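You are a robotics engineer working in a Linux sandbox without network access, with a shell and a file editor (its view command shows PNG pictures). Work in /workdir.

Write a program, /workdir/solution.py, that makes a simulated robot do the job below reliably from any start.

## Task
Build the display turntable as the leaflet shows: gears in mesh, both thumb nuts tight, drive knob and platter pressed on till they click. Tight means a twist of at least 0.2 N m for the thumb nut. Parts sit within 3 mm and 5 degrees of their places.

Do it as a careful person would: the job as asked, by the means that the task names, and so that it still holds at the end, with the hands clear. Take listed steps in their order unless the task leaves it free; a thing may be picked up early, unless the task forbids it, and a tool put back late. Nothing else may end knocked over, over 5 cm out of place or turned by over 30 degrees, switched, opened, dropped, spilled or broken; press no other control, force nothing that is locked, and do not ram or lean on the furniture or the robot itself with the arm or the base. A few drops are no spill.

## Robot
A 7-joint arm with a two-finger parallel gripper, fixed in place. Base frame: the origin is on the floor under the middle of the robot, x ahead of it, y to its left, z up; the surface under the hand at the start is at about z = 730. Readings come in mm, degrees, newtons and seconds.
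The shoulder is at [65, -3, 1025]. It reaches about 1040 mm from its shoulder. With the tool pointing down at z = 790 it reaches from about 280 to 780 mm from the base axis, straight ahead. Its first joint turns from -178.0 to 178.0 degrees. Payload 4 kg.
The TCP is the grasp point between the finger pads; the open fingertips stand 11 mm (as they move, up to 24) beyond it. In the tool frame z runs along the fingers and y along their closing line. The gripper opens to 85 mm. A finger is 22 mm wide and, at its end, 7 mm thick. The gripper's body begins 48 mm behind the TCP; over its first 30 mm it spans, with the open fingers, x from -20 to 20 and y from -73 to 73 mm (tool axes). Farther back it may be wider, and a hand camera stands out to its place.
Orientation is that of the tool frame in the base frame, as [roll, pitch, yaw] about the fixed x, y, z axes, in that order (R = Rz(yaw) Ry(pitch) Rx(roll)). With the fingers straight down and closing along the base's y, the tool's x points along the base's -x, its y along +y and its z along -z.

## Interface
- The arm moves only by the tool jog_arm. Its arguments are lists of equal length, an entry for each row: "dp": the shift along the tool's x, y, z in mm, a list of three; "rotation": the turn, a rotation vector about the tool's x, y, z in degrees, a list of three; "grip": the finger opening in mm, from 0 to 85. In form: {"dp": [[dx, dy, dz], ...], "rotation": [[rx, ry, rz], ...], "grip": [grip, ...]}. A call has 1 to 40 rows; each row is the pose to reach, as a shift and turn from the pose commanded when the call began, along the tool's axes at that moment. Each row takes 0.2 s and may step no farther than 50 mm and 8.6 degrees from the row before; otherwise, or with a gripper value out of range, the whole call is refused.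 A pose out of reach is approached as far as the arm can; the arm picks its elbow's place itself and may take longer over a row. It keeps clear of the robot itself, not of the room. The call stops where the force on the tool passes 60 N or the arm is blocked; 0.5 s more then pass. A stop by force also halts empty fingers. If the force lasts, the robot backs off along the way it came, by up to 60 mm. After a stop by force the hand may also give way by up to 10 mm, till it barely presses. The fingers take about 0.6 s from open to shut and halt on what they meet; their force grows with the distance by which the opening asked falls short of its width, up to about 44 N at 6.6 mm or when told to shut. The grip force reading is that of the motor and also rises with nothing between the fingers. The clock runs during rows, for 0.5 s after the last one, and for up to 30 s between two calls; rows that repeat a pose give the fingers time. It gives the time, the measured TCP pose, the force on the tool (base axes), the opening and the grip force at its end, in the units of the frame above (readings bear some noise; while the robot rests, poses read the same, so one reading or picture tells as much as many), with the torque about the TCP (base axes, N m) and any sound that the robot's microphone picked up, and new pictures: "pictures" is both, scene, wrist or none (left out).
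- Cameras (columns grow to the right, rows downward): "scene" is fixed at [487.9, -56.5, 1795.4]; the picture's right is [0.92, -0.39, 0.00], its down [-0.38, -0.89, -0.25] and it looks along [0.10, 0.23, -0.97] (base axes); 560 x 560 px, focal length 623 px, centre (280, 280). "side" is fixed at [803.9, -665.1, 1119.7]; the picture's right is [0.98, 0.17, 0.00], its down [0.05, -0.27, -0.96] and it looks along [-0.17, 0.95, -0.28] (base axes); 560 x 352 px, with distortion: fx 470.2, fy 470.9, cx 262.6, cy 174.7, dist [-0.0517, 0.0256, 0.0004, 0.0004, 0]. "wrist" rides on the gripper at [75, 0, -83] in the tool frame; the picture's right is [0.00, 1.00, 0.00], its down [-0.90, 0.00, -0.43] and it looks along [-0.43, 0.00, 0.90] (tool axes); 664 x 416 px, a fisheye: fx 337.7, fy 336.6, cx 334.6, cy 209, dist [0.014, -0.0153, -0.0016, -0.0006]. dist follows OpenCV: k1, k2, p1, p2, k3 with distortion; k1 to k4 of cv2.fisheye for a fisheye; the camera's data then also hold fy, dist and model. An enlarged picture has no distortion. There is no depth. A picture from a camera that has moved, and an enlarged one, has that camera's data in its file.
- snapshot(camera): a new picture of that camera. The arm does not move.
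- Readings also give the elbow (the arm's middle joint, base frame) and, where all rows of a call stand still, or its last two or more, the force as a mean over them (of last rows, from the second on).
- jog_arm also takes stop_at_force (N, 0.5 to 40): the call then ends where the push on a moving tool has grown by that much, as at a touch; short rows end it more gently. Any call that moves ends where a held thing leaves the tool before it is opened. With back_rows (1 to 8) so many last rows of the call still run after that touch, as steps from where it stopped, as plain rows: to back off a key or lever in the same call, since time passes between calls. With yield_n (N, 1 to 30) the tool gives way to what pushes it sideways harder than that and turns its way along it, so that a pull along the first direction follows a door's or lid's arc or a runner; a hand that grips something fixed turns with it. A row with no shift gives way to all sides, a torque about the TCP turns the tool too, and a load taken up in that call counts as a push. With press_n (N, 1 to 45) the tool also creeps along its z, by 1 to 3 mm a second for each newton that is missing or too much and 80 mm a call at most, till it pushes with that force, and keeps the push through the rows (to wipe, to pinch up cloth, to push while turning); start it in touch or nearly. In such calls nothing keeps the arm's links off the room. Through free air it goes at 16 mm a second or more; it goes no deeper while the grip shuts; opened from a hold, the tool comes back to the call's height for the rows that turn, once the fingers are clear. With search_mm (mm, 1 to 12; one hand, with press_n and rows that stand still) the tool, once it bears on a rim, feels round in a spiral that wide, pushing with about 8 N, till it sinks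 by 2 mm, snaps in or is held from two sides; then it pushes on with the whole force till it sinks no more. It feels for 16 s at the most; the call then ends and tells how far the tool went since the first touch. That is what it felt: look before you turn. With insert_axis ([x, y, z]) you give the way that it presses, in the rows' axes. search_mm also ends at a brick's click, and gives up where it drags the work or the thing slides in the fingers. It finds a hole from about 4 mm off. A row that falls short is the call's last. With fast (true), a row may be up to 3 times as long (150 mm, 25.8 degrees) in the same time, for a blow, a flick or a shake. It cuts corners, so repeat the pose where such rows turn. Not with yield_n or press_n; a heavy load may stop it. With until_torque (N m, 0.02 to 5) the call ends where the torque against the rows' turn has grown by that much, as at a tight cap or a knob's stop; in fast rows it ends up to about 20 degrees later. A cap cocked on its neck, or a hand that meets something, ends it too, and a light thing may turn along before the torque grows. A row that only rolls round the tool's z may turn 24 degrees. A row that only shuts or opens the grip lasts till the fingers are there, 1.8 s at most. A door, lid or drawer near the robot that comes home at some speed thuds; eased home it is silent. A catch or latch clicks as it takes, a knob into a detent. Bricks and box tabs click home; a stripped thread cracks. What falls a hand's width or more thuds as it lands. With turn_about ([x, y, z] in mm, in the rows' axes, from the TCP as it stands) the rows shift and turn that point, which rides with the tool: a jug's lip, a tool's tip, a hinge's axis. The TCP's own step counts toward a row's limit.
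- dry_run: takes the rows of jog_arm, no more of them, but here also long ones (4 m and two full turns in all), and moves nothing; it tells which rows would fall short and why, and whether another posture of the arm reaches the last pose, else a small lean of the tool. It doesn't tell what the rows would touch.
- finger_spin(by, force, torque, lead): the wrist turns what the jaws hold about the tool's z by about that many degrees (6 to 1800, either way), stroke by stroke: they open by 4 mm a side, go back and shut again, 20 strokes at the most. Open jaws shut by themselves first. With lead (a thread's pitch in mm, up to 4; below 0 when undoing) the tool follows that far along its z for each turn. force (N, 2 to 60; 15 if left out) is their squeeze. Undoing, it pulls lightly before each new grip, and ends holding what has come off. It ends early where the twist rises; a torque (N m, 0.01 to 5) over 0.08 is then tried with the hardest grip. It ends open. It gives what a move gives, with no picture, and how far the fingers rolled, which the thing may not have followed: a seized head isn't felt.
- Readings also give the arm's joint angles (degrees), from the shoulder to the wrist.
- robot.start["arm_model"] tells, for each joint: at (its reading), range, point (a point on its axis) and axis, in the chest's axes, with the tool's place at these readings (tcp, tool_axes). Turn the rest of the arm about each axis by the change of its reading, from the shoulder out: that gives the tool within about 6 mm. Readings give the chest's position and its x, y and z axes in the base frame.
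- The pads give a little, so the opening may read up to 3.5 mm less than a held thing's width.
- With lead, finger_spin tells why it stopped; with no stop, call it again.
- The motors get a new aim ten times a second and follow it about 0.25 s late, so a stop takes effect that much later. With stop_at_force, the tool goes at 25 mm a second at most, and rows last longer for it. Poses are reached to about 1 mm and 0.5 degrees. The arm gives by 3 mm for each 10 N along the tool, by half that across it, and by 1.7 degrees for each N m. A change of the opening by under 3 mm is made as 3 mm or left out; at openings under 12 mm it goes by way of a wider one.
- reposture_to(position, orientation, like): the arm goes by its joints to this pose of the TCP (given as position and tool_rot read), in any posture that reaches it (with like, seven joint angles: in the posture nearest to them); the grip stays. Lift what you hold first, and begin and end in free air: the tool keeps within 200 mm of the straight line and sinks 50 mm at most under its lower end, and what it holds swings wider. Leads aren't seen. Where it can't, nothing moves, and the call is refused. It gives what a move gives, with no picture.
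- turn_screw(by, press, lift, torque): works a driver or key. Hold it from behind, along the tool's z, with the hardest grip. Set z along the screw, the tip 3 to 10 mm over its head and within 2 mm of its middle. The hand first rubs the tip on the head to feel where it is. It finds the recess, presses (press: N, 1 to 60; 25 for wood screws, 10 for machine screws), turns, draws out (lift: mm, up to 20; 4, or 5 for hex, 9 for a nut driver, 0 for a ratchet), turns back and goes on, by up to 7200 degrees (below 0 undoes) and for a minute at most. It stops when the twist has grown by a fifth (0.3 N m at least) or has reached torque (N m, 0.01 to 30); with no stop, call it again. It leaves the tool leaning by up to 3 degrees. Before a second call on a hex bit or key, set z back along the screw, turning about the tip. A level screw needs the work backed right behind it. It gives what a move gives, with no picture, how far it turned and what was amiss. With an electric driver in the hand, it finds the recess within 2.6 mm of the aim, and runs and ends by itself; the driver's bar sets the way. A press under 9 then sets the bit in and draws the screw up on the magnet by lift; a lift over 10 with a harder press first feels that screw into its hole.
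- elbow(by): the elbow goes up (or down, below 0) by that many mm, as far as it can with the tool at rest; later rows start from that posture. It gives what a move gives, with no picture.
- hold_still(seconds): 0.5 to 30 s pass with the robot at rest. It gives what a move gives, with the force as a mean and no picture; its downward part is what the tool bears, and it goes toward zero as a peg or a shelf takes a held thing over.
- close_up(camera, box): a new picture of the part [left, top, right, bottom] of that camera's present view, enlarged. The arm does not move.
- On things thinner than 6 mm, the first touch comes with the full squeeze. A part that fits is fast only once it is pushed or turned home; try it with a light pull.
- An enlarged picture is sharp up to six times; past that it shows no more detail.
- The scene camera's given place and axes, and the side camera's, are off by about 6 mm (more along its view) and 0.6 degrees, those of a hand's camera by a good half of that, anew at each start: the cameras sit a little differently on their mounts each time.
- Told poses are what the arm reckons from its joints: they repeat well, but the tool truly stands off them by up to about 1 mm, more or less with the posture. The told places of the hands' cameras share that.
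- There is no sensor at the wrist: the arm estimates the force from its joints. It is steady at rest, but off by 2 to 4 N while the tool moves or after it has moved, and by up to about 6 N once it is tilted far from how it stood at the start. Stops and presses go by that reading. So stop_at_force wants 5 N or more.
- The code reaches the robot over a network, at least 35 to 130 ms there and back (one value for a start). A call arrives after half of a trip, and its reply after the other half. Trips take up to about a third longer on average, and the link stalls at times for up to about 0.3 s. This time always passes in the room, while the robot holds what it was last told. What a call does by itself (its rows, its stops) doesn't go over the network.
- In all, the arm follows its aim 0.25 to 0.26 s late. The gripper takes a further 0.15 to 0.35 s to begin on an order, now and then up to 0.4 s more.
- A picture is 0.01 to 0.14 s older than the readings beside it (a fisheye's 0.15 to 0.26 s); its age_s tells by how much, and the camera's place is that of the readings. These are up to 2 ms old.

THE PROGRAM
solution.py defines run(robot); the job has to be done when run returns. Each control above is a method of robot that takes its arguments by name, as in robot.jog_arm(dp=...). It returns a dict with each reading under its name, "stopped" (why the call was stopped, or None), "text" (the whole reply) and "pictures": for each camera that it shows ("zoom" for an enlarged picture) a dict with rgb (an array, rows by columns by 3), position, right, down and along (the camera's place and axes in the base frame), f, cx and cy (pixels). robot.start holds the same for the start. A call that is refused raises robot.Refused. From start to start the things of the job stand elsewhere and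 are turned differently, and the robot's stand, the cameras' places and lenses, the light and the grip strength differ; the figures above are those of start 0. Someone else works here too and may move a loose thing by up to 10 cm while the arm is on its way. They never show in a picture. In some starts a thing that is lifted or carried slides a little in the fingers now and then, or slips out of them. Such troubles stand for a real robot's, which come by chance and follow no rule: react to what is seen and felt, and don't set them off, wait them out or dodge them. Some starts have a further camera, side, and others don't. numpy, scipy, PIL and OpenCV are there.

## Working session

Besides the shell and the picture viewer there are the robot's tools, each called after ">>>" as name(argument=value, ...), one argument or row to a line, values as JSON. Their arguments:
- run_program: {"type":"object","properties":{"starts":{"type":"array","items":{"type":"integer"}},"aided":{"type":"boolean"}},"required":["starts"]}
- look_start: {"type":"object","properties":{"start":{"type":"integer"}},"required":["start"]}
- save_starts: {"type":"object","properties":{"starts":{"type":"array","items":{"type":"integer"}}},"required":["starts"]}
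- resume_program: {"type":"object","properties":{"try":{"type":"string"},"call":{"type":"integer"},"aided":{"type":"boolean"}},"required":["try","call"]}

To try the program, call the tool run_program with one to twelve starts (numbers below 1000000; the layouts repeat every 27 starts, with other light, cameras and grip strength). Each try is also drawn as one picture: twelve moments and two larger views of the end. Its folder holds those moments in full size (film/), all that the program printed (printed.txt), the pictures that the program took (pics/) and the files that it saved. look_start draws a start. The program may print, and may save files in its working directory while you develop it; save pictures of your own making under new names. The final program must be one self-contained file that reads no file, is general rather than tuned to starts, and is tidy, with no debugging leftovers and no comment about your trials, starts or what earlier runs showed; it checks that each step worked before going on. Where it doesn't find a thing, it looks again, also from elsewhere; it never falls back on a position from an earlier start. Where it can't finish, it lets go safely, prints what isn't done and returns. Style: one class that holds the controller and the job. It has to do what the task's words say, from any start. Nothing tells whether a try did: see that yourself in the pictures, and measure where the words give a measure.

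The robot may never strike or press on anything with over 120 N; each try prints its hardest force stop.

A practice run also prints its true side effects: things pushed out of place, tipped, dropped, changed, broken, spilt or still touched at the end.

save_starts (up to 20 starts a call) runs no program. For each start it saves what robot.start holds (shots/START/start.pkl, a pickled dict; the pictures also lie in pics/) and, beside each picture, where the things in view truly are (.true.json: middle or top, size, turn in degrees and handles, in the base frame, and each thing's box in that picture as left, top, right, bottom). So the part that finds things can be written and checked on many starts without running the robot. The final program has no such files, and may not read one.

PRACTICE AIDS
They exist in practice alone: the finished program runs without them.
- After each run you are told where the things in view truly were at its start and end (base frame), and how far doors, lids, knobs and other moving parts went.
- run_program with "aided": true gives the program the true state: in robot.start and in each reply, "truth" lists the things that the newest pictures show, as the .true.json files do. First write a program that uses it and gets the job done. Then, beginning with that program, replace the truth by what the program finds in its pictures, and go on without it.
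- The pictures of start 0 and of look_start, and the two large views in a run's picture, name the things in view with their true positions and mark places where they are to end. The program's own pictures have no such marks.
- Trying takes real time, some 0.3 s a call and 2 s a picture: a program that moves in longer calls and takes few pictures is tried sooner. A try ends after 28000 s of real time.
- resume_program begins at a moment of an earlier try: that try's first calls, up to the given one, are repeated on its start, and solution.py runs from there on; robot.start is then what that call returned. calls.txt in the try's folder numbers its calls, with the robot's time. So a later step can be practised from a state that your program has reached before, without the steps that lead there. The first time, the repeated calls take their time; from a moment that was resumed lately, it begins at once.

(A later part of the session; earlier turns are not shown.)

```bash
cd /workdir; cat dev/p2_vision.py; cat dev/p3_find.py
```

```text
# ---------------------------------------------------------------- pictures


def make_view(picture, correction):
    """A picture with its camera; the correction is the error of the camera's told pose."""
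    told = np.eye(4)
    told[:3, :3] = Rotation.from_matrix(
        np.column_stack([picture['right'], picture['down'], picture['along']])).as_matrix()
    told[:3, 3] = picture['position']
    return SimpleNamespace(
        told=told, pose=told @ correction, rgb=picture['rgb'],
        smooth=cv2.GaussianBlur(picture['rgb'].astype(np.float32), (0, 0), 0.9),
        focal=np.array([picture['f'], picture.get('fy', picture['f'])]),
        centre=np.array([picture['cx'], picture['cy']]),
        model=picture.get('model'), dist=picture.get('dist'), screens=[])


def project(view, points):
    """Pixel positions of points; what is behind the camera falls far outside the picture."""
    local = carry(inverse(view.pose), points)
    flat, depth = local[..., :2], local[..., 2:]
    if view.model == 'fisheye':
        radius = np.maximum(norm(flat, axis=-1, keepdims=True), 1e-9)
        angle = np.arctan2(radius, depth)
        flat = flat / radius * angle * np.polyval([*view.dist[::-1], 1], np.minimum(angle, 1.4) ** 2)
    else:
        flat = flat / np.maximum(depth, 1e-3)
        if view.dist is not None:
            square = np.minimum((flat ** 2).sum(-1, keepdims=True), 1.5)
            flat = flat * (1 + view.dist[0] * square + view.dist[1] * square ** 2)
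    return np.clip(flat * view.focal + view.centre - 0.5, -3e4, 3e4)


def sample(image, pixels):
    """Values of the image at pixel positions, given as an array of rows by columns by two."""
    return cv2.remap(image, pixels.astype(np.float32), None, cv2.INTER_LINEAR, borderMode=cv2.BORDER_REPLICATE)


def in_sight(view, points, margin=4):
    """Tells for each point whether it is in the picture and behind none of the view's screens."""
    pixels = project(view, points)
    seen = ((pixels > margin) & (pixels < np.array(view.rgb.shape[1::-1]) - margin)).all(axis=-1)
    for body, pose in view.screens:
        seen[seen] = ~hidden_by(body, pose, points[seen], view.pose[:3, 3])
    return seen


def pixels_per_mm(view, point):
    return view.focal[0] / norm(point - view.pose[:3, 3])


def edges_from(body, eye):
    """Points, tangents and weights along the edges that the body shows to an eye, all in its own frame."""
    pieces = []
    for x, radius, z in body.rings:
        spokes = circle(1, int(np.clip(radius * 5, 20, 56)))
        pieces.append((spokes * radius + (x, 0, z), np.cross(UP, spokes), 1.0))
    lines = list(body.lines)
    for x, radius, z0, z1 in body.walls:
        toward = eye - (x, 0, 0)
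        spread = np.degrees(np.arccos(min(1.0, radius / max(norm(toward[:2]), 1e-6))))
        if spread > 45:
            for side in (-1, 1):
                foot = level(heading(toward) + side * spread) * radius + (x, 0, 0)
                lines.append((foot + UP * z0, foot + UP * z1, 1.0))
    for start, end, weight in lines:
        run = np.subtract(end, start)
        count = int(np.clip(norm(run) / 1.5, 5, 24))
        along = (np.arange(count)[:, None] + 1) / (count + 1)
        pieces.append((start + along * run, np.tile(unit(run), (count, 1)), weight))
    points, tangents = (np.vstack([piece[i] for piece in pieces]) for i in (0, 1))
    weights = np.concatenate([np.full(len(piece[0]), piece[2]) for piece in pieces])
    shown = ~hidden_by(body, np.eye(4), points, eye)
    return points[shown], tangents[shown], weights[shown]


def edge_points(view, body, pose):
    """Points along the body's edges that the view should show.

    Gives for each: its place in the body's frame and in the world, its weight, its pixel, the
    direction across the edge in the picture and in the world, and the pixels per mm that way.
    """
    local, tangent, weight = edges_from(body, carry(inverse(pose), view.pose[:3, 3]))
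    world = carry(pose, local)
    keep = in_sight(view, world)
    local, world, tangent = local[keep], world[keep], tangent[keep] @ pose[:3, :3].T
    across = unit(np.cross(world - view.pose[:3, 3], tangent))
    pixel = project(view, world)
    normal = unit(project(view, world + 0.1 * tangent) - pixel)[:, ::-1] * (1, -1)
    scale = ((project(view, world + 0.1 * across) - pixel) * normal).sum(1) / 0.1
    return SimpleNamespace(local=local, world=world, weight=weight[keep], pixel=pixel, across=across,
                           normal=normal * np.sign(scale)[:, None], scale=np.maximum(np.abs(scale), 1e-3),
                           count=len(local))


def match_edges(view, edges, reach):
    """Looks across each edge point for the picture's edge; gives its offset in mm and its strength."""
    width = max(2.0, reach * float(np.median(edges.scale)))
    steps = np.arange(-np.ceil(width) - 1, np.ceil(width) + 1.01, 0.5)
    line = edges.pixel[:, None] + edges.normal[:, None] * steps[:, None]
    sideways = edges.normal[:, None, ::-1] * (1, -1)
    colours = sum(sample(view.smooth, line + k * sideways) for k in (-1.5, 0, 1.5)) / 3
    slope = norm(colours[:, 2:] - colours[:, :-2], axis=2)
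    steps = steps[2:-2]
    left, middle, right = slope[:, :-2], slope[:, 1:-1], slope[:, 2:]
    merit = np.where((middle >= left) & (middle >= right), np.sqrt(middle) * np.exp(-0.8 * (steps / width) ** 2), 0)
    best = np.arange(edges.count), merit.argmax(axis=1)
    curve = np.minimum(left[best] - 2 * middle[best] + right[best], -1e-6)
    offset = steps[best[1]] + np.clip(0.25 * (left[best] - right[best]) / curve, -0.5, 0.5)
    return offset / edges.scale, np.where(merit[best] > 0, middle[best], 0)


def edge_map(image, blur):
    """The colour structure tensor (xx, xy, yy) of an image."""
    soft = cv2.GaussianBlur(image, (0, 0), blur)
    dx, dy = (cv2.Sobel(soft, cv2.CV_32F, *order) * (blur / 8) for order in ((1, 0), (0, 1)))
    return np.dstack([(dx * dx).sum(2), (dx * dy).sum(2), (dy * dy).sum(2)])


def edge_merit(tensor, nx, ny):
    """Between 0 and 1: how clearly there is an edge across the direction (nx, ny)."""
    across = tensor[..., 0] * nx * nx + 2 * tensor[..., 1] * nx * ny + tensor[..., 2] * ny * ny
    along = tensor[..., 0] + tensor[..., 2] - across
    clear = np.maximum(np.sqrt(np.maximum(across, 0)) - 1.5 * np.sqrt(np.maximum(along, 0)), 0)
    return clear / (clear + 4)


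def snap(view, body, poses, span, directions=((1, 0, 0), (0, 1, 0)), step=0.7):
    """The best of the poses, shifted by up to span along two directions to where its edges show best."""
    blur = round(max(1.0, 0.6 * step * pixels_per_mm(view, poses[0][:3, 3])), 1)
    maps = vars(view).setdefault('edge_maps', {})
    if blur not in maps:
        maps[blur] = edge_map(view.rgb.astype(np.float32), blur)
    ticks = np.arange(-round(span / step), round(span / step) + 1) * step
    grid = np.stack(np.meshgrid(ticks, ticks), axis=-1).reshape(-1, 2)
    directions = np.asarray(directions, float)
    best = -1.0, poses[0]
    for pose in poses:
        edges = edge_points(view, body, pose)
        if edges.count < 12:
            continue
        pixels = project(view, edges.world[None] + (grid @ directions)[:, None])
        merit = edge_merit(sample(maps[blur], pixels), *edges.normal.T) @ edges.weight / edges.weight.sum()
        if merit.max() > best[0]:
            best = merit.max(), shifted(pose, grid[merit.argmax()] @ directions)
    return best[1]


def fit(view, body, pose, slack, reaches=(1.5, 1.0, 0.6, 0.5)):
    """Moves the pose till the body's edges lie on the picture's.

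    slack: how far the pose may be off along and about its own x, y, z axes (0 holds it fixed).
    Gives the pose, its support (the share of edge points that meet an edge) and those points.
    """
    slack = np.asarray(slack, float)
    first, change = pose, np.zeros(6)
    for reach in (*reaches, None):
        edges = edge_points(view, body, pose)
        if edges.count < 20:
            return SimpleNamespace(pose=pose, support=0.0, count=edges.count)
        offset, strength = match_edges(view, edges, reach or reaches[-1])
        weight = edges.weight * np.clip((strength - 1.5) / 4, 0, 1)
        if reach is None:
            break
        across = edges.across @ pose[:3, :3]
        effect = np.hstack([across, np.radians(np.cross(edges.local, across))]) * slack
        softness = np.maximum(reach / 4, 0.35 / edges.scale)
        step = np.zeros(6)
        for _ in range(6):
            trust = weight / (1 + ((offset - effect @ step) / softness) ** 2) / (2 * softness) ** 2
            step = np.linalg.solve(effect.T @ (effect * trust[:, None]) + np.eye(6),
                                   effect.T @ (trust * offset) - change)
        change += step
        pose = first @ frame((change * slack)[:3], (change * slack)[3:])
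    met = (np.abs(offset) < np.maximum(0.25, 0.9 / edges.scale)) & (strength > 2.5)
    return SimpleNamespace(pose=pose, support=float(edges.weight @ met / edges.weight.sum()), count=edges.count,
                           local=edges.local, across=edges.across, weight=weight,
                           found=edges.world + edges.across * offset[:, None])


def tooth_phase(view, body, pose):
    """The heading of one of the gear's teeth and how clearly the teeth show."""
    spokes = circle(1, 16 * body.teeth)
    points = carry(pose, spokes * (1.25 * body.teeth + 0.3) + UP * 7)
    seen = in_sight(view, points) & ~hidden_by(body, pose, points, view.pose[:3, 3])
    if seen.sum() < 48:
        return 0.0, 0.0
    tint = sample(view.smooth, project(view, points[seen])[None])[0, :, 0]
    wave = (tint - tint.mean()) @ (spokes[seen] @ (1, 1j, 0)) ** body.teeth
    phase = heading(pose[:3, 0]) + np.degrees(np.angle(wave)) / body.teeth
    return phase, float(abs(wave) / seen.sum() / (tint.std() + 1))


def level_grid(pose, half, pitch):
    """Points spaced by pitch, as rows by columns, that reach half (x, y) each way in the pose's plane."""
    x, y = np.meshgrid(*(np.arange(-round(side / pitch), round(side / pitch) + 1) * pitch for side in half))
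    return carry(pose, np.dstack([x, y, np.zeros_like(x)]))


def colour_is(name, rgb):
    """Tells for each pixel whether it may be of that colour, whatever the light."""
    red, green, blue = channels = np.moveaxis(np.asarray(rgb, float) + 5, -1, 0)
    most, least = channels.max(axis=0), channels.min(axis=0)
    greenish = green > 1.15 * red
    return {'mat': (green > 1.22 * red) & (green < 1.38 * blue) & (blue < 1.2 * green),
            'white': (least > 70) & (most < 1.38 * least) & ~greenish,
            'yellow': (red < 1.6 * green) & ((green > 1.3 * blue) | (green > 245)) & ~greenish,
            'red': red > 1.35 * green,
            'blue': (blue > 1.25 * red) & (blue > 1.15 * green),
            'dark': (most < 185) & (most < 1.45 * least) & ~greenish,
            'plate': (most < 200) & (most < 1.5 * least) & (green < 1.22 * red),
            'wood': (red > 1.2 * blue) & (red < 1.6 * green),
            'metal': (red > 0.75 * most) & (red < 1.7 * green)}[name]


def find_mat(view, height):
    """The pose of the cutting mat, or None if too little of it shows."""
    points = level_grid(upright((400, 0, height)), (1000, 1200), 3.0)
    green = colour_is('mat', sample(view.smooth, project(view, points))) & in_sight(view, points)
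    green = cv2.morphologyEx(green.astype(np.uint8), cv2.MORPH_OPEN, np.ones((5, 5), np.uint8))
    _, labels, stats, _ = cv2.connectedComponentsWithStats(green)
    patches = points[(green > 0) & (stats[labels, cv2.CC_STAT_AREA] > 600)]
    if not len(patches):
        return None
    middle, size, yaw = cv2.minAreaRect(patches[:, :2].astype(np.float32))
    if np.abs(np.sort(size)[::-1] - 2 * MAT_HALF).max() > 25:
        return None
    yaw += 90 * (size[0] < size[1])
    return upright((*middle, height), heading(middle) - 90 + wrap(yaw - heading(middle) + 90, 180))


def find_leaflet(view, guess, span):
    """The leaflet's fit within span of the guess."""
    poses = [guess @ upright((0, 0, 0), yaw) for yaw in np.linspace(-1, 1, 9) * span / 12]
    pose = snap(view, LEAFLET_EDGES, poses, span, guess[:3, :2].T, step=span / 30)
    return fit(view, LEAFLET_EDGES, pose, (5, 5, 0, 0, 0, 1), (5, 4, 3))


def attitudes_of(body, fallen):
    """The ways the body stands, or lies when it has fallen over, with its middle over the origin."""
    if not fallen:
        return [upright((0, 0, 0), yaw) for yaw in (np.arange(0, 360, 2.5) if body.lines else (0,))]
    poses = [upright((0, 0, 0), yaw) @ frame(rotation=(0, tilt, 0))
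             for tilt in body.topples for yaw in (range(0, 360, 10) if tilt < 180 else (0,))]
    return [shifted(pose, -pose[:3, 2] * (1, 1, 0) * body.height / 2 - UP * lowest(body, pose)) for pose in poses]


def spot(view, body, ground, half, fallen=False):
    """The poses on the ground, within half (x, y) of its origin, where the body's edges and colour show best.

    Gives pairs of merit and pose, the best first.
    """
    pitch, storey = 2.5 if body.lines else 1.0, 2 if fallen else 1
    rim = int(max(body.radius, body.height) / pitch) + 2
    points = level_grid(ground, np.add(half, rim * pitch), pitch)
    blur = 0.5 * pitch * pixels_per_mm(view, ground[:3, 3])
    image = cv2.GaussianBlur(view.rgb.astype(np.float32), (0, 0), max(blur, 0.5))
    places = points[rim:-rim, rim:-rim]
    rows, columns = places.shape[:2]

    @cache
    def layer(z):
        """The picture laid on the plane at that height: its edges in eight directions, then the body's colour."""
        flat = sample(image, project(view, points + UP * z))
        tensor = edge_map(flat, 1.0)
        return ([edge_merit(tensor, *level(22.5 * k)[:2].astype(np.float32)) for k in range(8)]
                + [colour_is(body.colour, flat).astype(np.float32)])

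    def mean_over(marks, maps):
        cells = np.rint(marks / (pitch, pitch, storey)).astype(int) + (rim, rim, 0)
        picks = np.unique(cells // (2, 2, 1), axis=0, return_index=True)[1]
        return sum(layer(storey * z)[k][y:y + rows, x:x + columns]
                   for (x, y, z), k in zip(cells[picks], maps[picks])) / len(picks)

    attitudes, merits = attitudes_of(body, fallen), []
    for attitude in attitudes:
        marks, tangents, _ = edges_from(body, carry(inverse(attitude), UP * 1e4))
        tangents = tangents @ attitude[:3, :3].T
        across = np.rint(np.angle(tangents @ (1j, -1, 0), deg=True) / 22.5).astype(int) % 8
        merits.append(mean_over(carry(attitude, marks), across)
                      + 0.3 * mean_over(carry(attitude, body.core), np.full(len(body.core), 8)) - 0.3)
    best, which = np.max(merits, axis=0), np.argmax(merits, axis=0)
    peaks = (best == cv2.dilate(best, np.ones((15, 15), np.uint8))) & (best > 0.05)
    return [(best[peaks][i], upright(places[peaks][i], heading(ground[:3, 0])) @ attitudes[which[peaks][i]])
            for i in np.argsort(-best[peaks])]


def colour_share(view, body, pose):
    """The share of the body's core that the view shows in its colour."""
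    points = carry(pose, body.core)
    return (colour_is(body.colour, sample(view.smooth, project(view, points)[None])[0]) & in_sight(view, points)).mean()


def likeness(view, body, seen):
    """Between 0 and 1: how well the fitted part is borne out by its colour, its edges and its teeth."""
    if colour_share(view, body, seen.pose) < 0.4:
        return 0.0
    if body.teeth and tilt_of(seen.pose) < 45:
        return min(1.0, 0.5 * seen.support + tooth_phase(view, body, seen.pose)[1])
    return seen.support ** 2 if body.lines else seen.support


def best_fit(view, body, poses, span, directions=((1, 0, 0), (0, 1, 0))):
    """The best fit near any of the poses; it tilts or lifts a standing part only if that fits clearly better."""
    turn = 1 if body.lines else 0
    yaws = np.linspace(-1, 1, 5) * span / 8 if body.lines else (0,)
    free, fits = ((3, 3, 3, 4, 4, turn), (3, 2, 1.5, 1, 0.6, 0.5)), []
    for pose in poses:
        pose = snap(view, body, [pose @ upright((0, 0, 0), yaw) for yaw in yaws], span, directions, max(0.5, span / 24))
        fits.append(fit(view, body, pose, *(((3, 3, 0.4, 0, 0, turn),) if abs(pose[2, 2]) > 0.9 else free)))
    best = max(fits, key=lambda seen: seen.support)
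    freer = fit(view, body, best.pose, *free)
    return freer if freer.support > best.support + 0.04 else best


def resting_poses(body, pose, mat):
    """The ways a part can rest about there: as it is, on the mat, beside it, or tipped over its edge."""
    if tilt_of(pose) > 25 or pose[2, 3] > mat[2, 3] + 6:
        return [pose]
    flat = upright((*pose[:2, 3], mat[2, 3]), heading(pose[:3, 0]))
    on_mat = carry(inverse(mat), flat[:3, 3])[:2]
    beyond = np.abs(on_mat) - MAT_HALF
    if beyond.max() < -12:
        return [flat]
    outward = mat[:3, beyond.argmax()] * np.sign(on_mat[beyond.argmax()])
    tilts = np.degrees(np.arctan(MAT_THICKNESS / body.radius / np.array([1.0, 1.35, 1.8])))
    return [flat, shifted(flat, -UP * MAT_THICKNESS)] + [
        frame(flat[:3, 3] - UP * 0.5, np.cross(UP, outward) * tilt) @ upright((0, 0, 0), heading(pose[:3, 0]))
        for tilt in tilts]


def solve_camera(sightings, base):
    """The camera correction and the level base pose that explain all sightings, and the error left."""
    def misses(unknown):
        correction = frame(unknown[:3], unknown[3:6])
        pose = shifted(base @ upright((0, 0, 0), unknown[9]), unknown[6:9])
        errors = []
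        for view, seen in sightings:
            moved = view.told @ correction @ inverse(view.pose)
            miss = ((carry(pose, seen.local) - carry(moved, seen.found)) * seen.across).sum(1)
            errors.append(miss * np.sqrt(seen.weight))
        return errors

    prior = 0.3 / np.array([4, 4, 8, 0.4, 0.4, 0.4])
    unknown = np.zeros(10)
    for softness in (5.0, 0.3):
        unknown = least_squares(lambda u: np.concatenate(misses(u) + [u[:6] * prior]), unknown,
                                loss='soft_l1', f_scale=softness).x
    error = max(np.median(np.abs(miss[seen.weight > 0.5])) for miss, (_, seen) in zip(misses(unknown), sightings))
    return frame(unknown[:3], unknown[3:6]), shifted(base @ upright((0, 0, 0), unknown[9]), unknown[6:9]), error
```

```bash
cd /workdir; sed -n 1,420p dev/p4_robot.py
```

```text
# ---------------------------------------------------------------- the robot and the job

FLY_HEIGHT = 78.0
ATTEMPTS = 7
NUT_TWIST, LEAST_NUT_TWIST = 0.4, 0.24
MOST_PUSH = 42.0
SURVEY_PLACES = ((-230, -120), (230, -120), (-290, 90), (290, 90), (0, -180))


class TurntableBuilder:
    """Drives the robot, keeps track of where things are and builds the turntable.

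    Whatever goes wrong in a step raises RuntimeError; the step then starts over from what is seen.
    """

    def __init__(self, robot):
        self.robot = robot
        self.clicked = False
        self.read(robot.start)
        self.aim = self.tool.copy()
        self.grip = 85.0
        self.lenses = dict(robot.start['pictures'])
        self.corrections = {'wrist': np.eye(4), 'scene': np.eye(4)}
        model = robot.start['arm_model']
        shoulder, elbow, wrist = (np.array(model['point'][i]) for i in (1, 3, 5))
        self.shoulder = np.array([*model['point'][0][:2], shoulder[2]]) + robot.start['chest position']
        self.arm_length = norm(elbow - shoulder) + norm(wrist - elbow)
        self.hand_length = norm(wrist - model['tcp'])
        self.mat = self.leaflet = self.base = self.held = None
        self.loose = []
        self.fitted = []
        self.done = []

    # ------------------------------------------------------------ moving

    def read(self, reply):
        self.reply = reply
        self.tool = frame(reply['position'])
        self.tool[:3, :3] = Rotation.from_euler('xyz', reply['tool_rot'], degrees=True).as_matrix()
        self.clicked |= bool(re.search(r'heard:.*(snap|click)', reply.get('text') or ''))
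        return reply

    def jog(self, poses, grip=None, **options):
        """Runs the tool through the poses, a row each; tells whether it got through unstopped."""
        self.grip = self.grip if grip is None else float(np.clip(grip, 0, 85))
        through = True
        for first in range(0, len(poses), 40):
            rows = [inverse(self.aim) @ pose for pose in poses[first:first + 40]]
            reply = self.read(self.robot.jog_arm(
                dp=[row[:3, 3].tolist() for row in rows], rotation=[rotation_of(row).tolist() for row in rows],
                grip=[self.grip] * len(rows), **options))
            through = not reply['stopped'] and 'out of reach' not in reply['text']
            self.aim = self.aim @ rows[-1] if through else self.tool.copy()
            if not through:
                break
        if self.held is not None and self.reply['opening'] < SHAPES[self.held.kind].width - 6:
            kind, self.held, self.grip = self.held.kind, None, 85.0
            raise RuntimeError(f'the {kind} has slipped out of the fingers')
        return through

    def bearing(self, point):
        return heading(point - self.shoulder)

    def roll_of(self, pose):
        """The hand's yaw against the arm's plane, which is about the last joint's angle."""
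        return wrap(yaw_and_lean(pose)[0] - self.bearing(pose[:3, 3]))

    def path(self, start, goals, step=35.0, unwind=False):
        """Poses along straight legs; with unwind the hand turns the way round that its last joint allows."""
        joints = self.reply['joint angles']
        roll = joints[6] + joints[4] * np.cos(np.radians(joints[5]))
        roll += wrap(self.roll_of(start) - roll)
        state = np.r_[start[:3, 3], self.bearing(start[:3, 3]) + roll, yaw_and_lean(start)[1]]
        poses = []
        for goal in goals:
            end = np.r_[goal[:3, 3], self.bearing(goal[:3, 3]) + self.roll_of(goal), yaw_and_lean(goal)[1]]
            change = end - state
            if not unwind:
                change[3] = wrap(change[3])
            count = int(np.ceil(max(norm(change[:3]) / step, (abs(change[3]) + norm(change[4:])) / 7, 0.5)))
            for share in np.arange(1, count + 1) / count:
                between = state + change * share
                poses.append(hand_pose(between[:3], between[3], between[4:]))
            state = state + change
        return poses

    def line_to(self, goal, step=20.0, rest=2, **options):
        return self.jog(self.path(self.aim, [goal], step) + [goal] * rest, **options)

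    def feel_to(self, goal, step):
        """Goes towards the goal till it meets something; tells whether it got there."""
        return self.line_to(goal, step, stop_at_force=9)

        self.jog([self.aim] * 3, grip=opening)

    def reachable(self, pose, spare=8.0):
        wrist = carry(pose, (0, 0, -self.hand_length))
        return 235 < norm(wrist - self.shoulder) < self.arm_length - spare and abs(self.roll_of(pose)) < 155

    def obstacles(self, but=None):
        """The shapes and poses of all that stands about, but for a loose part or the base."""
        found = [(SHAPES[thing.kind], thing.pose) for thing in self.loose if thing is not but]
        if self.base is not None and but is not self.base:
            found.append((assembly(self.fitted), self.base))
        if self.leaflet is not None:
            found += [(LEAFLET_SOLIDS, self.leaflet @ frame(rotation=(-LEAFLET_LEAN, 0, 0))), (ROOM, self.mat)]
        return found

    def balls(self, opening, cargo=True):
        """The hand and the underside of what it holds as balls (x, y, z, radius) in the tool frame."""
        if self.held is None or not cargo:
            return hand_balls(opening)
        if self.held.kind == 'bridge bar':
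            points = [(x, y, 4) for x in np.linspace(-114, 114, 15) for y in (-12, 12)]
        else:
            points = circle(SHAPES[self.held.kind].radius - 4, 12) + UP * 4
        return np.vstack([hand_balls(opening), np.c_[carry(self.held.pose, points), np.full(len(points), 4.0)]])

    def clearance(self, poses, opening, but=None, cargo=True):
        """The least gap between the obstacles and the hand and forearm at these poses."""
        balls = self.balls(opening, cargo)
        wrists = np.array([carry(pose, (0, 0, -self.hand_length)) for pose in poses])
        points = np.vstack([carry(pose, balls[:, :3]) for pose in poses]
                           + [wrists + unit(self.shoulder - wrists) * (1, 1, 0) * along for along in (70, 140, 210)])
        radii = np.r_[np.tile(balls[:, 3], len(poses)), np.full(3 * len(poses), 50.0)]
        gaps = [distance_to(body, pose, points) - radii for body, pose in self.obstacles(but)]
        gaps.append(np.where(radii > 8, points[:, 2] - radii - self.mat[2, 3], np.inf))
        return min(gap.min() for gap in gaps)

    def aloft(self, pose):
        """The pose, raised if need be so that hand and cargo pass over all that stands on the mat."""
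        balls = self.balls(self.grip)
        lowest = (carry(pose, balls[:, :3])[:, 2] - balls[:, 3]).min()
        height = max(FLY_HEIGHT, assembly(self.fitted).height + 12)
        return shifted(pose, UP * max(0.0, self.mat[2, 3] + height - lowest))

    def route(self, start, end, opening):
        """The poses of the freest way between two poses aloft."""
        best = None
        for back, up in ((0, 0), (0, 40), (60, 0), (60, 40), (120, 20), (180, 40), (240, 60)):
            for shares in ((0, 1), (1, 0), (1, 1)) if back else ((1, 1),):
                detour = [shifted(pose, UP * up - self.mat[:3, 1] * back * share)
                          for pose, share in zip((start, end), shares)]
                poses = self.path(start, detour + [end] if back or up else [end], 18 if self.held else 35, True)
                spans = norm([carry(pose, (0, 0, -self.hand_length)) - self.shoulder for pose in poses], axis=1)
                merit = min(self.clearance(poses, opening), 14) - 0.01 * (back + up)
                merit -= 30 * (spans.max() > self.arm_length - 2 or spans.min() < 228)
                if best is None or merit > best[0]:
                    best = merit, poses
            if best[0] > 11:
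                break
        if best[0] < 0:
            raise RuntimeError('there is no free way for the hand')
        return best[1]

    def travel(self, goal, grip=None):
        """Takes the hand up, across by a free route and down to the goal."""
        if abs(self.reply['joint angles'][2]) > 35:
            self.read(self.robot.elbow(by=300))
            self.aim = self.tool.copy()
        opening = max(self.reply['opening'], self.grip if grip is None else grip)
        start, end = self.aloft(self.aim), self.aloft(goal)
        rise = self.path(self.aim, [start], 15) if start[2, 3] > self.aim[2, 3] + 0.1 else []
        sink = self.path(end, [goal], 20) if end[2, 3] > goal[2, 3] + 0.1 else []
        if not self.jog(rise + self.route(start, end, opening) + sink + [goal] * 3, grip):
            raise RuntimeError('the arm has not got where it was sent')
        error = inverse(self.aim) @ self.tool
        if norm(error[:3, 3]) > 0.7 or norm(rotation_of(error)) > 0.4:
            self.aim = self.tool.copy()

    def stand_aside(self, bearing):
        """Swings the hand, high and close to the robot, round to the bearing."""
        now, roll = self.bearing(self.aim[:3, 3]), np.clip(self.roll_of(self.aim), -120, 120)
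        bearings = np.linspace(now, bearing, 2 + int(abs(bearing - now) / 20))
        goals = [hand_pose(self.shoulder + level(each) * 380 + UP * 20, each + roll) for each in bearings]
        self.jog(self.path(self.aim, goals, unwind=True) + goals[-1:] * 2)

    # ------------------------------------------------------------ looking

    def view_of(self, picture, camera, but):
        """The picture with all that may hide things in it."""
        view = make_view(picture, self.corrections[camera])
        view.screens = self.obstacles(but) + [(hand_shape(self.reply['opening']), self.tool)]
        if self.held is not None and but is not self.held:
            view.screens.append((SHAPES[self.held.kind], self.tool @ self.held.pose))
        return view

    def snapshot(self, camera='wrist', but=None):
        return self.view_of(self.robot.snapshot(camera=camera)['pictures'][camera], camera, but)

    def close_up(self, point, radius, camera='wrist', but=None):
        """An enlarged view of what lies within the radius of the point."""
        wide = make_view(self.lenses[camera], self.corrections[camera])
        if camera == 'wrist':
            wide.pose = self.tool @ CAMERA_POSE @ self.corrections[camera]
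        size = np.array(wide.rgb.shape[1::-1])
        half = max(radius * pixels_per_mm(wide, point), size[0] / 12)
        centre = np.clip(project(wide, point), 20, size - 20)
        box = np.r_[np.maximum(centre - half, 0), np.minimum(centre + half, size)]
        reply = self.robot.close_up(camera=camera, box=[int(edge) for edge in box])
        return self.view_of(reply['pictures']['zoom'], camera, but)

    def go_and_face(self, point, distance, yaw, lean=(0, 0, 0)):
        """Puts the wrist camera at that distance from the point, as near as it can to that attitude.

        Tells whether there was a place for it.
        """
        bearing = self.bearing(point)
        options = sorted((abs(tilt) + abs(twist) / 2, tilt, twist)
                         for tilt in range(-20, 61, 10) for twist in (0, -25, 25, -50, 50))
        for _, tilt, twist in options:
            pose = hand_pose((0, 0, 0), yaw + twist, lean + lean_towards(bearing, tilt))
            pose = shifted(pose, point - carry(pose @ CAMERA_POSE, (0, -0.22 * distance, 0.975 * distance)))
            if self.reachable(pose) and self.clearance([pose], 85) > 25:
                self.travel(pose)
                return True
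        return False

    def find_bench(self):
        """Finds the mat, the leaflet and the base with the scene camera, moving the arm out of its way."""
        camera = self.lenses['scene']
        sight = np.array(camera['along'])
        ahead = self.bearing(camera['position'] + sight * (BENCH_TOP - camera['position'][2]) / sight[2])
        side = 1 if self.bearing(self.tool[:3, 3]) > ahead else -1
        for aside in (None, 60 * side, -60 * side):
            if aside is not None:
                self.stand_aside(ahead + aside)
            view = self.snapshot('scene')
            self.mat = find_mat(view, BENCH_TOP + MAT_THICKNESS)
            if self.mat is None:
                continue
            leaflet = find_leaflet(view, self.mat @ frame((0, 40, 0)), 90)
            self.note('bench', self.mat, leaflet)
            if leaflet.support > 0.4:
                self.leaflet = leaflet.pose
                if self.find_base('scene', self.mat, MAT_HALF):
                    return
                self.leaflet = None
        raise RuntimeError('the mat, the leaflet and the base are not to be seen')

    def find_base(self, camera, ground, half):
        """Looks for the base within half (x, y) of the ground pose; tells whether it is there."""
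        body = assembly(self.fitted)
        for _, pose in spot(self.snapshot(camera, self.base), body, ground, half, 2.5)[:2]:
            view = self.close_up(carry(pose, UP * 20), 150, camera, self.base)
            rise = 10 if camera == 'scene' else 0
            seen = fit(view, body, pose, (5, 5, rise, 0, 0, 1), (4, 3, 2, 1.5, 1, 0.6))
            self.note('find base', camera, seen)
            if seen.support > 0.6:
                self.base = upright((*seen.pose[:2, 3], ground[2, 3]), heading(seen.pose[:3, 0]))
                return True
        return False

    def facing(self):
        """The heading square to the base that points away from the robot."""
        bearing = self.bearing(self.base[:3, 3])
        return bearing + wrap(heading(self.base[:3, 1]) - bearing, 180)

    def calibrate(self):
        """Measures the wrist camera's error and the base's pose from views of the base."""
        body, guess, sightings = assembly([]), self.base, []
        for turn, tilt in ((0, 0), (0, 25), (60, 25), (100, 0), (0, -25), (-60, -25), (-100, 0)):
            middle = carry(self.base, UP * 20)
            if not self.go_and_face(middle, 240, self.facing() + turn, lean_towards(self.bearing(middle) + 90, tilt)):
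                continue
            view = self.close_up(middle, 150, but=self.base)
            poses = [self.base @ upright((0, 0, z), yaw) for z in range(-18, 19, 6)
                     for yaw in ((0,) if sightings else (0, -1.2, 1.2))]
            pose = snap(view, body, poses, 16 if sightings else 36, step=1.0)
            seen = fit(view, body, pose, (5, 5, 10, 0.3, 0.3, 1), (4, 3, 2, 1.5, 1, 0.6, 0.5))
            self.note('calibration view', turn, tilt, seen)
            if seen.support > 0.75:
                self.base = upright((*seen.pose[:2, 3], guess[2, 3]), heading(seen.pose[:3, 0]))
                sightings.append((view, seen))
        if len(sightings) < 5:
            raise RuntimeError('the wrist camera has had too few views of the base')
        correction, base, error = solve_camera(sightings, self.base)
        self.note('calibrated', correction, rotation_of(correction), base, error)
        if error > 0.5:
            raise RuntimeError('the views of the base disagree')
        self.corrections['wrist'], self.base = correction, base
        self.mat, self.leaflet = (shifted(pose, base[:3, 3] - guess[:3, 3]) for pose in (self.mat, self.leaflet))

    def measure_leaflet(self):
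        """Measures the leaflet with the wrist camera, so that the hand can work close beside it."""
        foot = self.leaflet[:3, 3]
        if self.go_and_face(foot, 300, heading(self.leaflet[:3, 1]), lean_towards(self.bearing(foot), 20)):
            view = self.snapshot()
            view.screens = view.screens[-1:]
            seen = find_leaflet(view, self.leaflet, 24)
            self.note('leaflet', seen)
            if seen.support > 0.4:
                self.leaflet = seen.pose

    def measure_base(self, step):
        """Measures the base about the step's place; gives that view."""
        body = assembly(self.fitted)
        whole = step.kind == 'bridge bar'
        view = self.close_up(carry(self.base, (step.x, 0, 25)), 140 if whole else 75, but=self.base)
        seen = fit(view, body, snap(view, body, [self.base], 3), (3, 3, 0, 0, 0, 1 if whole else 0.05))
        self.note('base', seen)
        if seen.support > 0.6:
            self.base = seen.pose
            view.screens.append((body, self.base))
            return view
        for turn in (0, 70, -70):
            if (self.go_and_face(self.base[:3, 3], 300, self.facing() + turn)
                    and self.find_base('wrist', self.base, (130, 130))):
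                raise RuntimeError('the base has been moved')
        raise RuntimeError('the base is not to be seen')

    def measure_part(self, kind, poses, span, but=None):
        """Measures a part in a close-up; gives its pose, or None if it is not within span of the poses.

        A gear's pose has a tooth on its x axis.
        """
        body = SHAPES[kind]
        view = self.close_up(carry(poses[0], UP * body.height / 2), body.radius + body.height / 3 + span + 6, but=but)
        seen = best_fit(view, body, poses, span)
        self.note('part', kind, seen, face_colour(view, body, seen.pose), likeness(view, body, seen))
        if likeness(view, body, seen) < 0.66:
            return None
        if body.teeth:
            phase = tooth_phase(view, body, seen.pose)[0]
            return seen.pose @ upright((0, 0, 0), wrap(phase - heading(seen.pose[:3, 0]), 360 / body.teeth))
        return seen.pose

    def measure_held(self):
        """Measures how the part sits in the fingers."""
        body = SHAPES[self.held.kind]
        pose = self.tool @ self.held.pose
        if body.lines:
            view = self.close_up(carry(self.tool, (35, 0, 22)), 85)
        else:
            view = self.close_up(carry(pose, UP * body.height / 2), body.radius + body.height / 3 + 14)
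        view.screens = [(hand_shape(body.width), self.tool)]
        seen = best_fit(view, body, [pose], 2, self.tool[:3, :2].T)
        self.note('held', self.held.kind, seen, inverse(self.tool) @ seen.pose, self.held.pose)
        if seen.support < 0.55:
            raise RuntimeError(f'the {self.held.kind} is not to be made out in the fingers')
        self.held.pose = inverse(self.tool) @ seen.pose

    def missing(self, kind):
        """How many parts of the kind are neither built in, nor in the hand, nor known to lie somewhere."""
        return sum(step.kind == kind for step in STEPS) - sum(
            thing is not None and thing.kind == kind for thing in self.fitted + self.loose + [self.held])

    def is_vacant(self, pose, body):
        """Tells whether nothing known stands where the part is thought to be."""
        return min(distance_to(*obstacle, carry(pose, [UP * 5]))[0] for obstacle in self.obstacles()) > body.width / 4

    def look_around(self, centre, half, kinds):
        """Looks for parts of these kinds that have not yet been seen within half of the centre."""
        view = self.snapshot()
        ground = upright((*centre[:2], self.mat[2, 3]), heading(self.mat[:3, 0]))
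        for kind in kinds:
            body = SHAPES[kind]
            places = (pose for _, pose in spot(view, body, ground, (half, half), 2.5 if body.lines else 1.0)
                      if colour_is(body.colour, face_colour(view, body, pose)) and self.is_vacant(pose, body))
            for pose in islice(places, 4):
                seen = best_fit(view, body, resting_poses(body, pose, self.mat), 5)
                if likeness(view, body, seen) < 0.62:
                    continue
                self.note('candidate', kind, seen, likeness(view, body, seen))
                pose = self.measure_part(kind, [seen.pose] + resting_poses(body, seen.pose, self.mat), 4)
                if pose is None:
                    continue
                if not self.missing(kind):
                    self.forget(min((thing for thing in self.loose if thing.kind == kind),
                                    key=lambda thing: norm(thing.pose[:3, 3] - pose[:3, 3])))
                self.loose.append(SimpleNamespace(kind=kind, pose=pose))
                if not self.missing(kind):
                    break

    def forget(self, thing):
        self.loose = [other for other in self.loose if other is not thing]

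    def survey(self, kinds, rounds):
        """Looks over the mat from one place after another till no part of these kinds is missing."""
        for distance, turn in ((270, 0), (220, 70), (320, -70))[:rounds]:
            for place in sorted((carry(self.mat, (x, y, 0)) for x, y in SURVEY_PLACES),
                                key=lambda place: norm(place - self.tool[:3, 3])):
                if not any(self.missing(kind) for kind in kinds):
                    return
                if self.go_and_face(place, distance, self.bearing(place) + turn):
                    self.look_around(place, 220, [kind for kind in SHAPES if self.missing(kind)])

    # ------------------------------------------------------------ picking up and putting down

    def grasp_pose(self, thing, yaw, tilt):
        """The tool pose that holds the part by its band, leaning towards yaw by tilt."""
        body, axis = SHAPES[thing.kind], thing.pose[:3, 2]
        tool = frame(rotation=swing(UP, axis)) @ hand_pose((0, 0, 0), yaw, lean_towards(yaw, tilt))
        tip, gap = finger_reach(body.width), body.width / 2
        corners = carry(tool, [(x, y, tip) for x in (-11, 11) for y in (-gap - 8, gap + 8)])
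        anchor = carry(tool, (-min(7.0, tilt / 4), 0, tip))
        tool[:3, 3] = carry(thing.pose, UP * (body.band + 1.8 + ((anchor - corners) @ axis).max())) - anchor
        return shifted(tool, UP * max(0.0, self.mat[2, 3] + 1.5 - (corners[:, 2] + tool[2, 3]).min()))

    def plan_grasp(self, thing, keep=None):
        """The best free grasp: along the part's axis if there is one, else leaning as little as it can."""
        body, bearing = SHAPES[thing.kind], self.bearing(thing.pose[:3, 3])
        if body.lines:
            options = [(heading(thing.pose[:3, 0]) + half, 0) for half in (0, 180)]
        else:
            options = [(bearing + turn, 0) for turn in range(-135, 136, 15)]
            options += [(bearing + turn, tilt) for tilt in range(8, 73, 4) for turn in range(-60, 61, 15)]
        best = None
        for yaw, tilt in options:
            cost = (tilt + 25 * (tilt > 0)) / 6 + abs(wrap(yaw - bearing)) / 60
            if keep is not None:
                cost += (abs(wrap(yaw - keep.yaw)) + abs(tilt - keep.tilt)) / 15
            if best is not None and cost > best.cost:
                continue
            grasp = self.grasp_pose(thing, yaw, tilt)
            above = shifted(grasp, UP * (80 - tilt / 3) - grasp[:3, 2] * tilt * 0.7)
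            if not (self.reachable(grasp) and self.reachable(above)):
                continue
            for spare in (16, 9):
```

```bash
cd /workdir; sed -n 420,900p dev/p4_robot.py
```

```text
            for spare in (16, 9):
                gap = self.clearance([grasp, shifted(grasp, UP * 25), above], body.width + spare, but=thing)
                total = cost + 0.3 * max(0, 16 - gap) + 2 * max(0, 6 - gap) + (16 - spare) / 5
                if gap > 1.5 and (best is None or total < best.cost):
                    best = SimpleNamespace(cost=total, yaw=yaw, tilt=tilt, grasp=grasp, above=above,
                                           opening=body.width + spare, gap=gap)
        if best is None:
            raise RuntimeError(f'there is no free grasp on the {thing.kind}')
        return best

    def approach(self, kind):
        """Takes the hand over a part of the kind and measures it there; gives the part and the grasp."""
        for _ in range(4):
            if not any(thing.kind == kind for thing in self.loose):
                self.survey([kind], 3)
            things = [thing for thing in self.loose if thing.kind == kind]
            if not things:
                break
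            thing = min(things, key=lambda thing: norm(thing.pose[:3, 3] - self.shoulder))
            plan = self.plan_grasp(thing)
            self.note('plan', kind, thing.pose, plan.yaw, plan.tilt, plan.gap, plan.opening)
            self.travel(plan.above, plan.opening)
            pose = self.measure_part(kind, [thing.pose] + resting_poses(SHAPES[kind], thing.pose, self.mat), 12, thing)
            if pose is None:
                self.forget(thing)
            else:
                thing.pose = pose
            self.look_around(thing.pose[:3, 3], 130,
                             [each for each in SHAPES if any(step.kind == each for step in STEPS[len(self.done):])])
            if any(other is thing for other in self.loose):
                return thing, self.plan_grasp(thing, plan)
        raise RuntimeError(f'the {kind} is not to be found')

    def pick(self, kind):
        """Picks up a part of the kind."""
        body = SHAPES[kind]
        thing, plan = self.approach(kind)
        if norm(rotation_of(inverse(self.aim) @ plan.above)) > 8:
            self.travel(plan.above)
        self.line_to(shifted(plan.grasp, UP * 32), rest=0, grip=plan.opening)
        if not self.feel_to(plan.grasp, 4):
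            raise RuntimeError(f'the fingers have met something at the {kind}')
        self.set_grip(0)
        if not -4.5 < self.reply['opening'] - body.width < 2.5:
            self.set_grip(plan.opening)
            raise RuntimeError(f'the fingers have not closed on the {kind}')
        self.held = SimpleNamespace(kind=kind, pose=inverse(self.tool) @ thing.pose)
        self.held.pose[1, 3] = 0
        self.forget(thing)
        lifted = shifted(plan.grasp, UP * 25)
        self.jog(self.path(self.aim, [lifted], 8) + self.path(lifted, [plan.above], 20) + [plan.above] * 2)
        self.measure_held()

    def holding(self, point, yaw):
        """The tool pose that has the held part upright with its foot at the point, turned to yaw."""
        return upright(point, yaw) @ inverse(self.held.pose)

    def part_yaw(self, hand_yaw):
        """The yaw of the held part, upright, when the hand's camera is towards hand_yaw."""
        return hand_yaw - yaw_and_lean(inverse(self.held.pose))[0]

    def let_go(self, spare=9.0):
        """Takes the load off the held part, opens the fingers and rises clear of it."""
        width = SHAPES[self.held.kind].width
        self.line_to(self.tool, rest=1)
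        self.held = None
        self.set_grip(width + spare)
        self.line_to(self.aloft(shifted(self.aim, UP * 30)), 15, rest=0)

    def put_down(self):
        """Stands the held part on a free place of the mat where the hand can take it from straight above."""
        body, best = SHAPES[self.held.kind], None
        margin = (body.radius, body.width) if body.lines else body.radius + 20
        for place in level_grid(self.mat, MAT_HALF - margin, 25.0).reshape(-1, 3):
            bearing = self.bearing(place)
            cost = abs(norm((place - self.shoulder)[:2]) - 640) / 30 + norm(place - self.tool[:3, 3]) / 60
            if best is not None and 30 - cost < best[0]:
                continue
            yaws = [heading(self.mat[:3, 0]) + half for half in (0, 180)] if body.lines else [self.part_yaw(bearing)]
            for goal in (self.holding(place, yaw) for yaw in yaws):
                if self.reachable(goal) and self.reachable(hand_pose(place + UP * 115, bearing), 15):
                    gap = self.clearance([goal], body.width + 16)
                    if gap > 4 and (best is None or min(gap, 30) - cost > best[0]):
                        best = min(gap, 30) - cost, goal
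        if best is None:
            raise RuntimeError(f'there is no free place for the {self.held.kind}')
        self.travel(shifted(best[1], UP * 30))
        self.feel_to(shifted(best[1], -UP * 2), 2)
        thing = SimpleNamespace(kind=self.held.kind, pose=self.tool @ self.held.pose)
        self.note('put down', thing.pose)
        self.let_go(16)
        self.loose.append(thing)

    def fetch(self, kind):
        """Ends with a part of the kind square in the fingers; one that had to be taken aslant is taken anew."""
        for _ in range(3):
            if self.held is None:
                self.pick(kind)
            if tilt_of(frame(rotation=(180, 0, 0)) @ self.held.pose) < 6:
                return
            self.put_down()
        raise RuntimeError(f'the {kind} does not sit square in the fingers')

    # ------------------------------------------------------------ building

    def place_of(self, step, z):
        return carry(self.base, (step.x, 0, z))

    def plan_insertion(self, step):
        """The yaw of the held part at which the hand has the most room to set it on and let it go."""
        body = SHAPES[step.kind]
        if body.lines:
            return heading(self.base[:3, 0])
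        best = None
        for turn in range(-105, 106, 15):
            yaw = self.part_yaw(self.facing() + turn)
            poses = [self.holding(self.place_of(step, z), yaw) for z in (step.seat, step.mouth + 20)]
            if all(self.reachable(pose, 2) for pose in poses):
                merit = min(self.clearance(poses, body.width + 9, cargo=False), 6) - abs(turn) / 60
                if best is None or merit > best[0]:
                    best = merit, yaw
        if best is None:
            raise RuntimeError(f'the place of the {step.kind} is out of reach')
        return best[1]

    def meshing_yaw(self, step, view, yaw):
        """The yaw nearest to the given one at which the held gear's teeth fall between its neighbour's."""
        teeth = SHAPES[step.kind].teeth
        if not teeth or not self.fitted:
            return yaw
        mate, line = self.fitted[-1], heading(self.base[:3, 0])
        phase, clarity = tooth_phase(view, SHAPES[mate.kind], upright(self.place_of(mate, mate.seat)))
        self.note('mate', phase, clarity)
        meshed = line + 180 / teeth - (phase - line - 180) * SHAPES[mate.kind].teeth / teeth
        return yaw + wrap(meshed - yaw, 360 / teeth) if clarity > 0.3 else yaw

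    def set_on(self, step):
        """Lowers the held part onto its pin, post or shaft till it rests there."""
        body, yaw = SHAPES[step.kind], self.plan_insertion(step)
        height = max(FLY_HEIGHT, step.mouth + 20)
        over = self.holding(self.place_of(step, height), yaw)
        back = level(self.facing()) * 55 if body.lines else level(yaw_and_lean(over)[0]) * max(55, body.radius + 20)
        self.travel(shifted(over, -back))
        self.measure_held()
        view = self.measure_base(step)
        yaw = heading(self.base[:3, 0]) if body.lines else self.meshing_yaw(step, view, yaw)
        self.line_to(self.holding(self.place_of(step, height - 8), yaw), rest=0)
        self.line_to(self.holding(self.place_of(step, step.mouth + 6), yaw), 10, rest=3)
        self.measure_held()
        self.note('hover', inverse(self.base) @ self.tool @ self.held.pose)
        self.clicked = False
        nudges = list(circle(1.3, 4)) + list(circle(2.4, 6))
        nudge, z = np.zeros(3), step.mouth + 6
        for _ in range(len(nudges)):
            self.line_to(self.holding(self.place_of(step, z) + nudge, yaw))
            self.feel_to(self.holding(self.place_of(step, step.rest - 2.5) + nudge, yaw), 1.5)
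            z = carry(inverse(self.base) @ self.tool, self.held.pose[:3, 3])[2]
            self.note('down', inverse(self.base) @ self.tool @ self.held.pose)
            if z < step.rest + 1.8:
                return
            if z > step.mouth - 3:
                nudge = nudges.pop(0)
            elif body.teeth:
                yaw += 110 / body.teeth
            z += 3
        raise RuntimeError(f'the {step.kind} does not go on')

    def press_home(self, step):
        """Presses the held part straight down till it clicks."""
        start, idle = self.tool.copy(), self.reply['force'][2]
        for _ in range(20):
            if self.clicked or self.reply['force'][2] - idle > MOST_PUSH - 5:
                break
            drift = (self.tool - start)[:3, 3] * (1, 1, 0)
            self.line_to(shifted(self.aim, -drift - UP * 2.5), 1.5)
        self.line_to(shifted(start, UP * (self.tool - start)[2, 3]), 5)
        if not self.clicked:
            raise RuntimeError(f'the {step.kind} has not clicked')

    def sits_in_place(self, step):
        """Looks whether the part sits on its place; one that lies there amiss is noted as a loose part."""
        body = SHAPES[step.kind]
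        others = [other for other in self.fitted if other is not step]
        self.fitted = others + [step]
        self.travel(self.aloft(hand_pose(self.place_of(step, 70) - level(self.facing()) * 45, self.facing())))
        self.fitted = others
        heights = {step.seat, step.rest, step.seat + 7, step.mouth}
        pose = self.measure_part(step.kind, [self.base @ frame((step.x, 0, z)) for z in sorted(heights)], 3)
        if pose is None:
            return False
        x, y, z = carry(inverse(self.base), pose[:3, 3])
        if (np.hypot(x - step.x, y) < 2.5 and z < step.rest + 2.5 and tilt_of(pose) < 5
                and (self.clicked or step.kind not in PUSH_FITS)):
            self.fitted.append(step)
            return True
        self.loose.append(SimpleNamespace(kind=step.kind, pose=pose))
        return False

    def twist_on_nut(self):
        """Grips the nut and turns it on a little; gives the twist that this takes."""
        opening = self.grip
        self.set_grip(0)
        before = self.reply['torque'][2]
        self.jog([self.aim @ upright((0, 0, 0), turn) for turn in (0.5, 1, 1.5, 2, 2, 2)])
        during = self.reply['torque'][2]
        self.set_grip(opening)
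        return during - (before + self.reply['torque'][2]) / 2

    def tighten(self, step):
        """Spins the nut down its post till it is tight."""
        width, turned, torque = SHAPES[step.kind].width, 0.0, NUT_TWIST

        def around_nut(yaw, lift=0.0):
            foot = max(step.rest - turned / 360 * THREAD_PITCH, step.seat)
            return hand_pose(self.place_of(step, foot + 3.3 + finger_reach(width) + lift), yaw)

        self.measure_base(step)
        self.travel(around_nut(self.facing(), 25), width + 10)
        if not self.feel_to(around_nut(self.facing()), 4):
            raise RuntimeError('the fingers have met something at the thumb nut')
        for _ in range(7):
            reply = self.read(self.robot.finger_spin(by=1800, torque=torque, lead=0.8 * THREAD_PITCH))
            self.aim, self.grip = self.tool.copy(), reply['opening']
            turned += reply['fingers rolled']
            if reply['stopped']:
                twist = self.twist_on_nut()
                self.note('twist', twist, turned)
                if twist > LEAST_NUT_TWIST:
                    return
                torque = min(torque + 0.05, 0.5)
            self.line_to(around_nut(yaw_and_lean(self.aim)[0]))
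        raise RuntimeError('the thumb nut does not get tight')

    def carry_out(self, step):
        """Gets the step's part onto its place and fastens it there."""
        self.clicked = False
        for attempt in range(ATTEMPTS):
            try:
                if not (attempt and self.held is None and self.sits_in_place(step)):
                    self.fetch(step.kind)
                    self.set_on(step)
                    if step.kind in PUSH_FITS:
                        self.press_home(step)
                    self.let_go()
                    if not self.sits_in_place(step):
                        raise RuntimeError(f'the {step.kind} does not sit in its place')
                if step.kind == 'thumb nut':
                    self.tighten(step)
                self.done.append(step)
                return
            except RuntimeError as trouble:
                print(f'{trouble}; trying again')
                self.line_to(self.aloft(self.aim), 10)
        raise RuntimeError(f'giving up on the {step.kind}')

    def withdraw(self):
        """Puts down what the hand still holds and takes the hand clear of everything."""
        if self.held is not None:
            self.put_down()
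        if self.mat is not None:
            self.line_to(self.aloft(self.aim), 15, rest=0)
            self.travel(hand_pose(carry(self.mat, (0, -170, 200)), self.bearing(self.mat[:3, 3])))

    def build(self):
        try:
            self.find_bench()
            self.calibrate()
            self.measure_leaflet()
            self.survey(list(SHAPES), 1)
            for step in STEPS:
                self.carry_out(step)
        except (RuntimeError, self.robot.Refused) as trouble:
            print(f'Stopped: {trouble}.')
        self.withdraw()
        undone = [step.kind for step in STEPS[len(self.done):]]
        print('Not done: ' + ', '.join(undone) if undone else 'The turntable is built.')


def run(robot):
    TurntableBuilder(robot).build()
```

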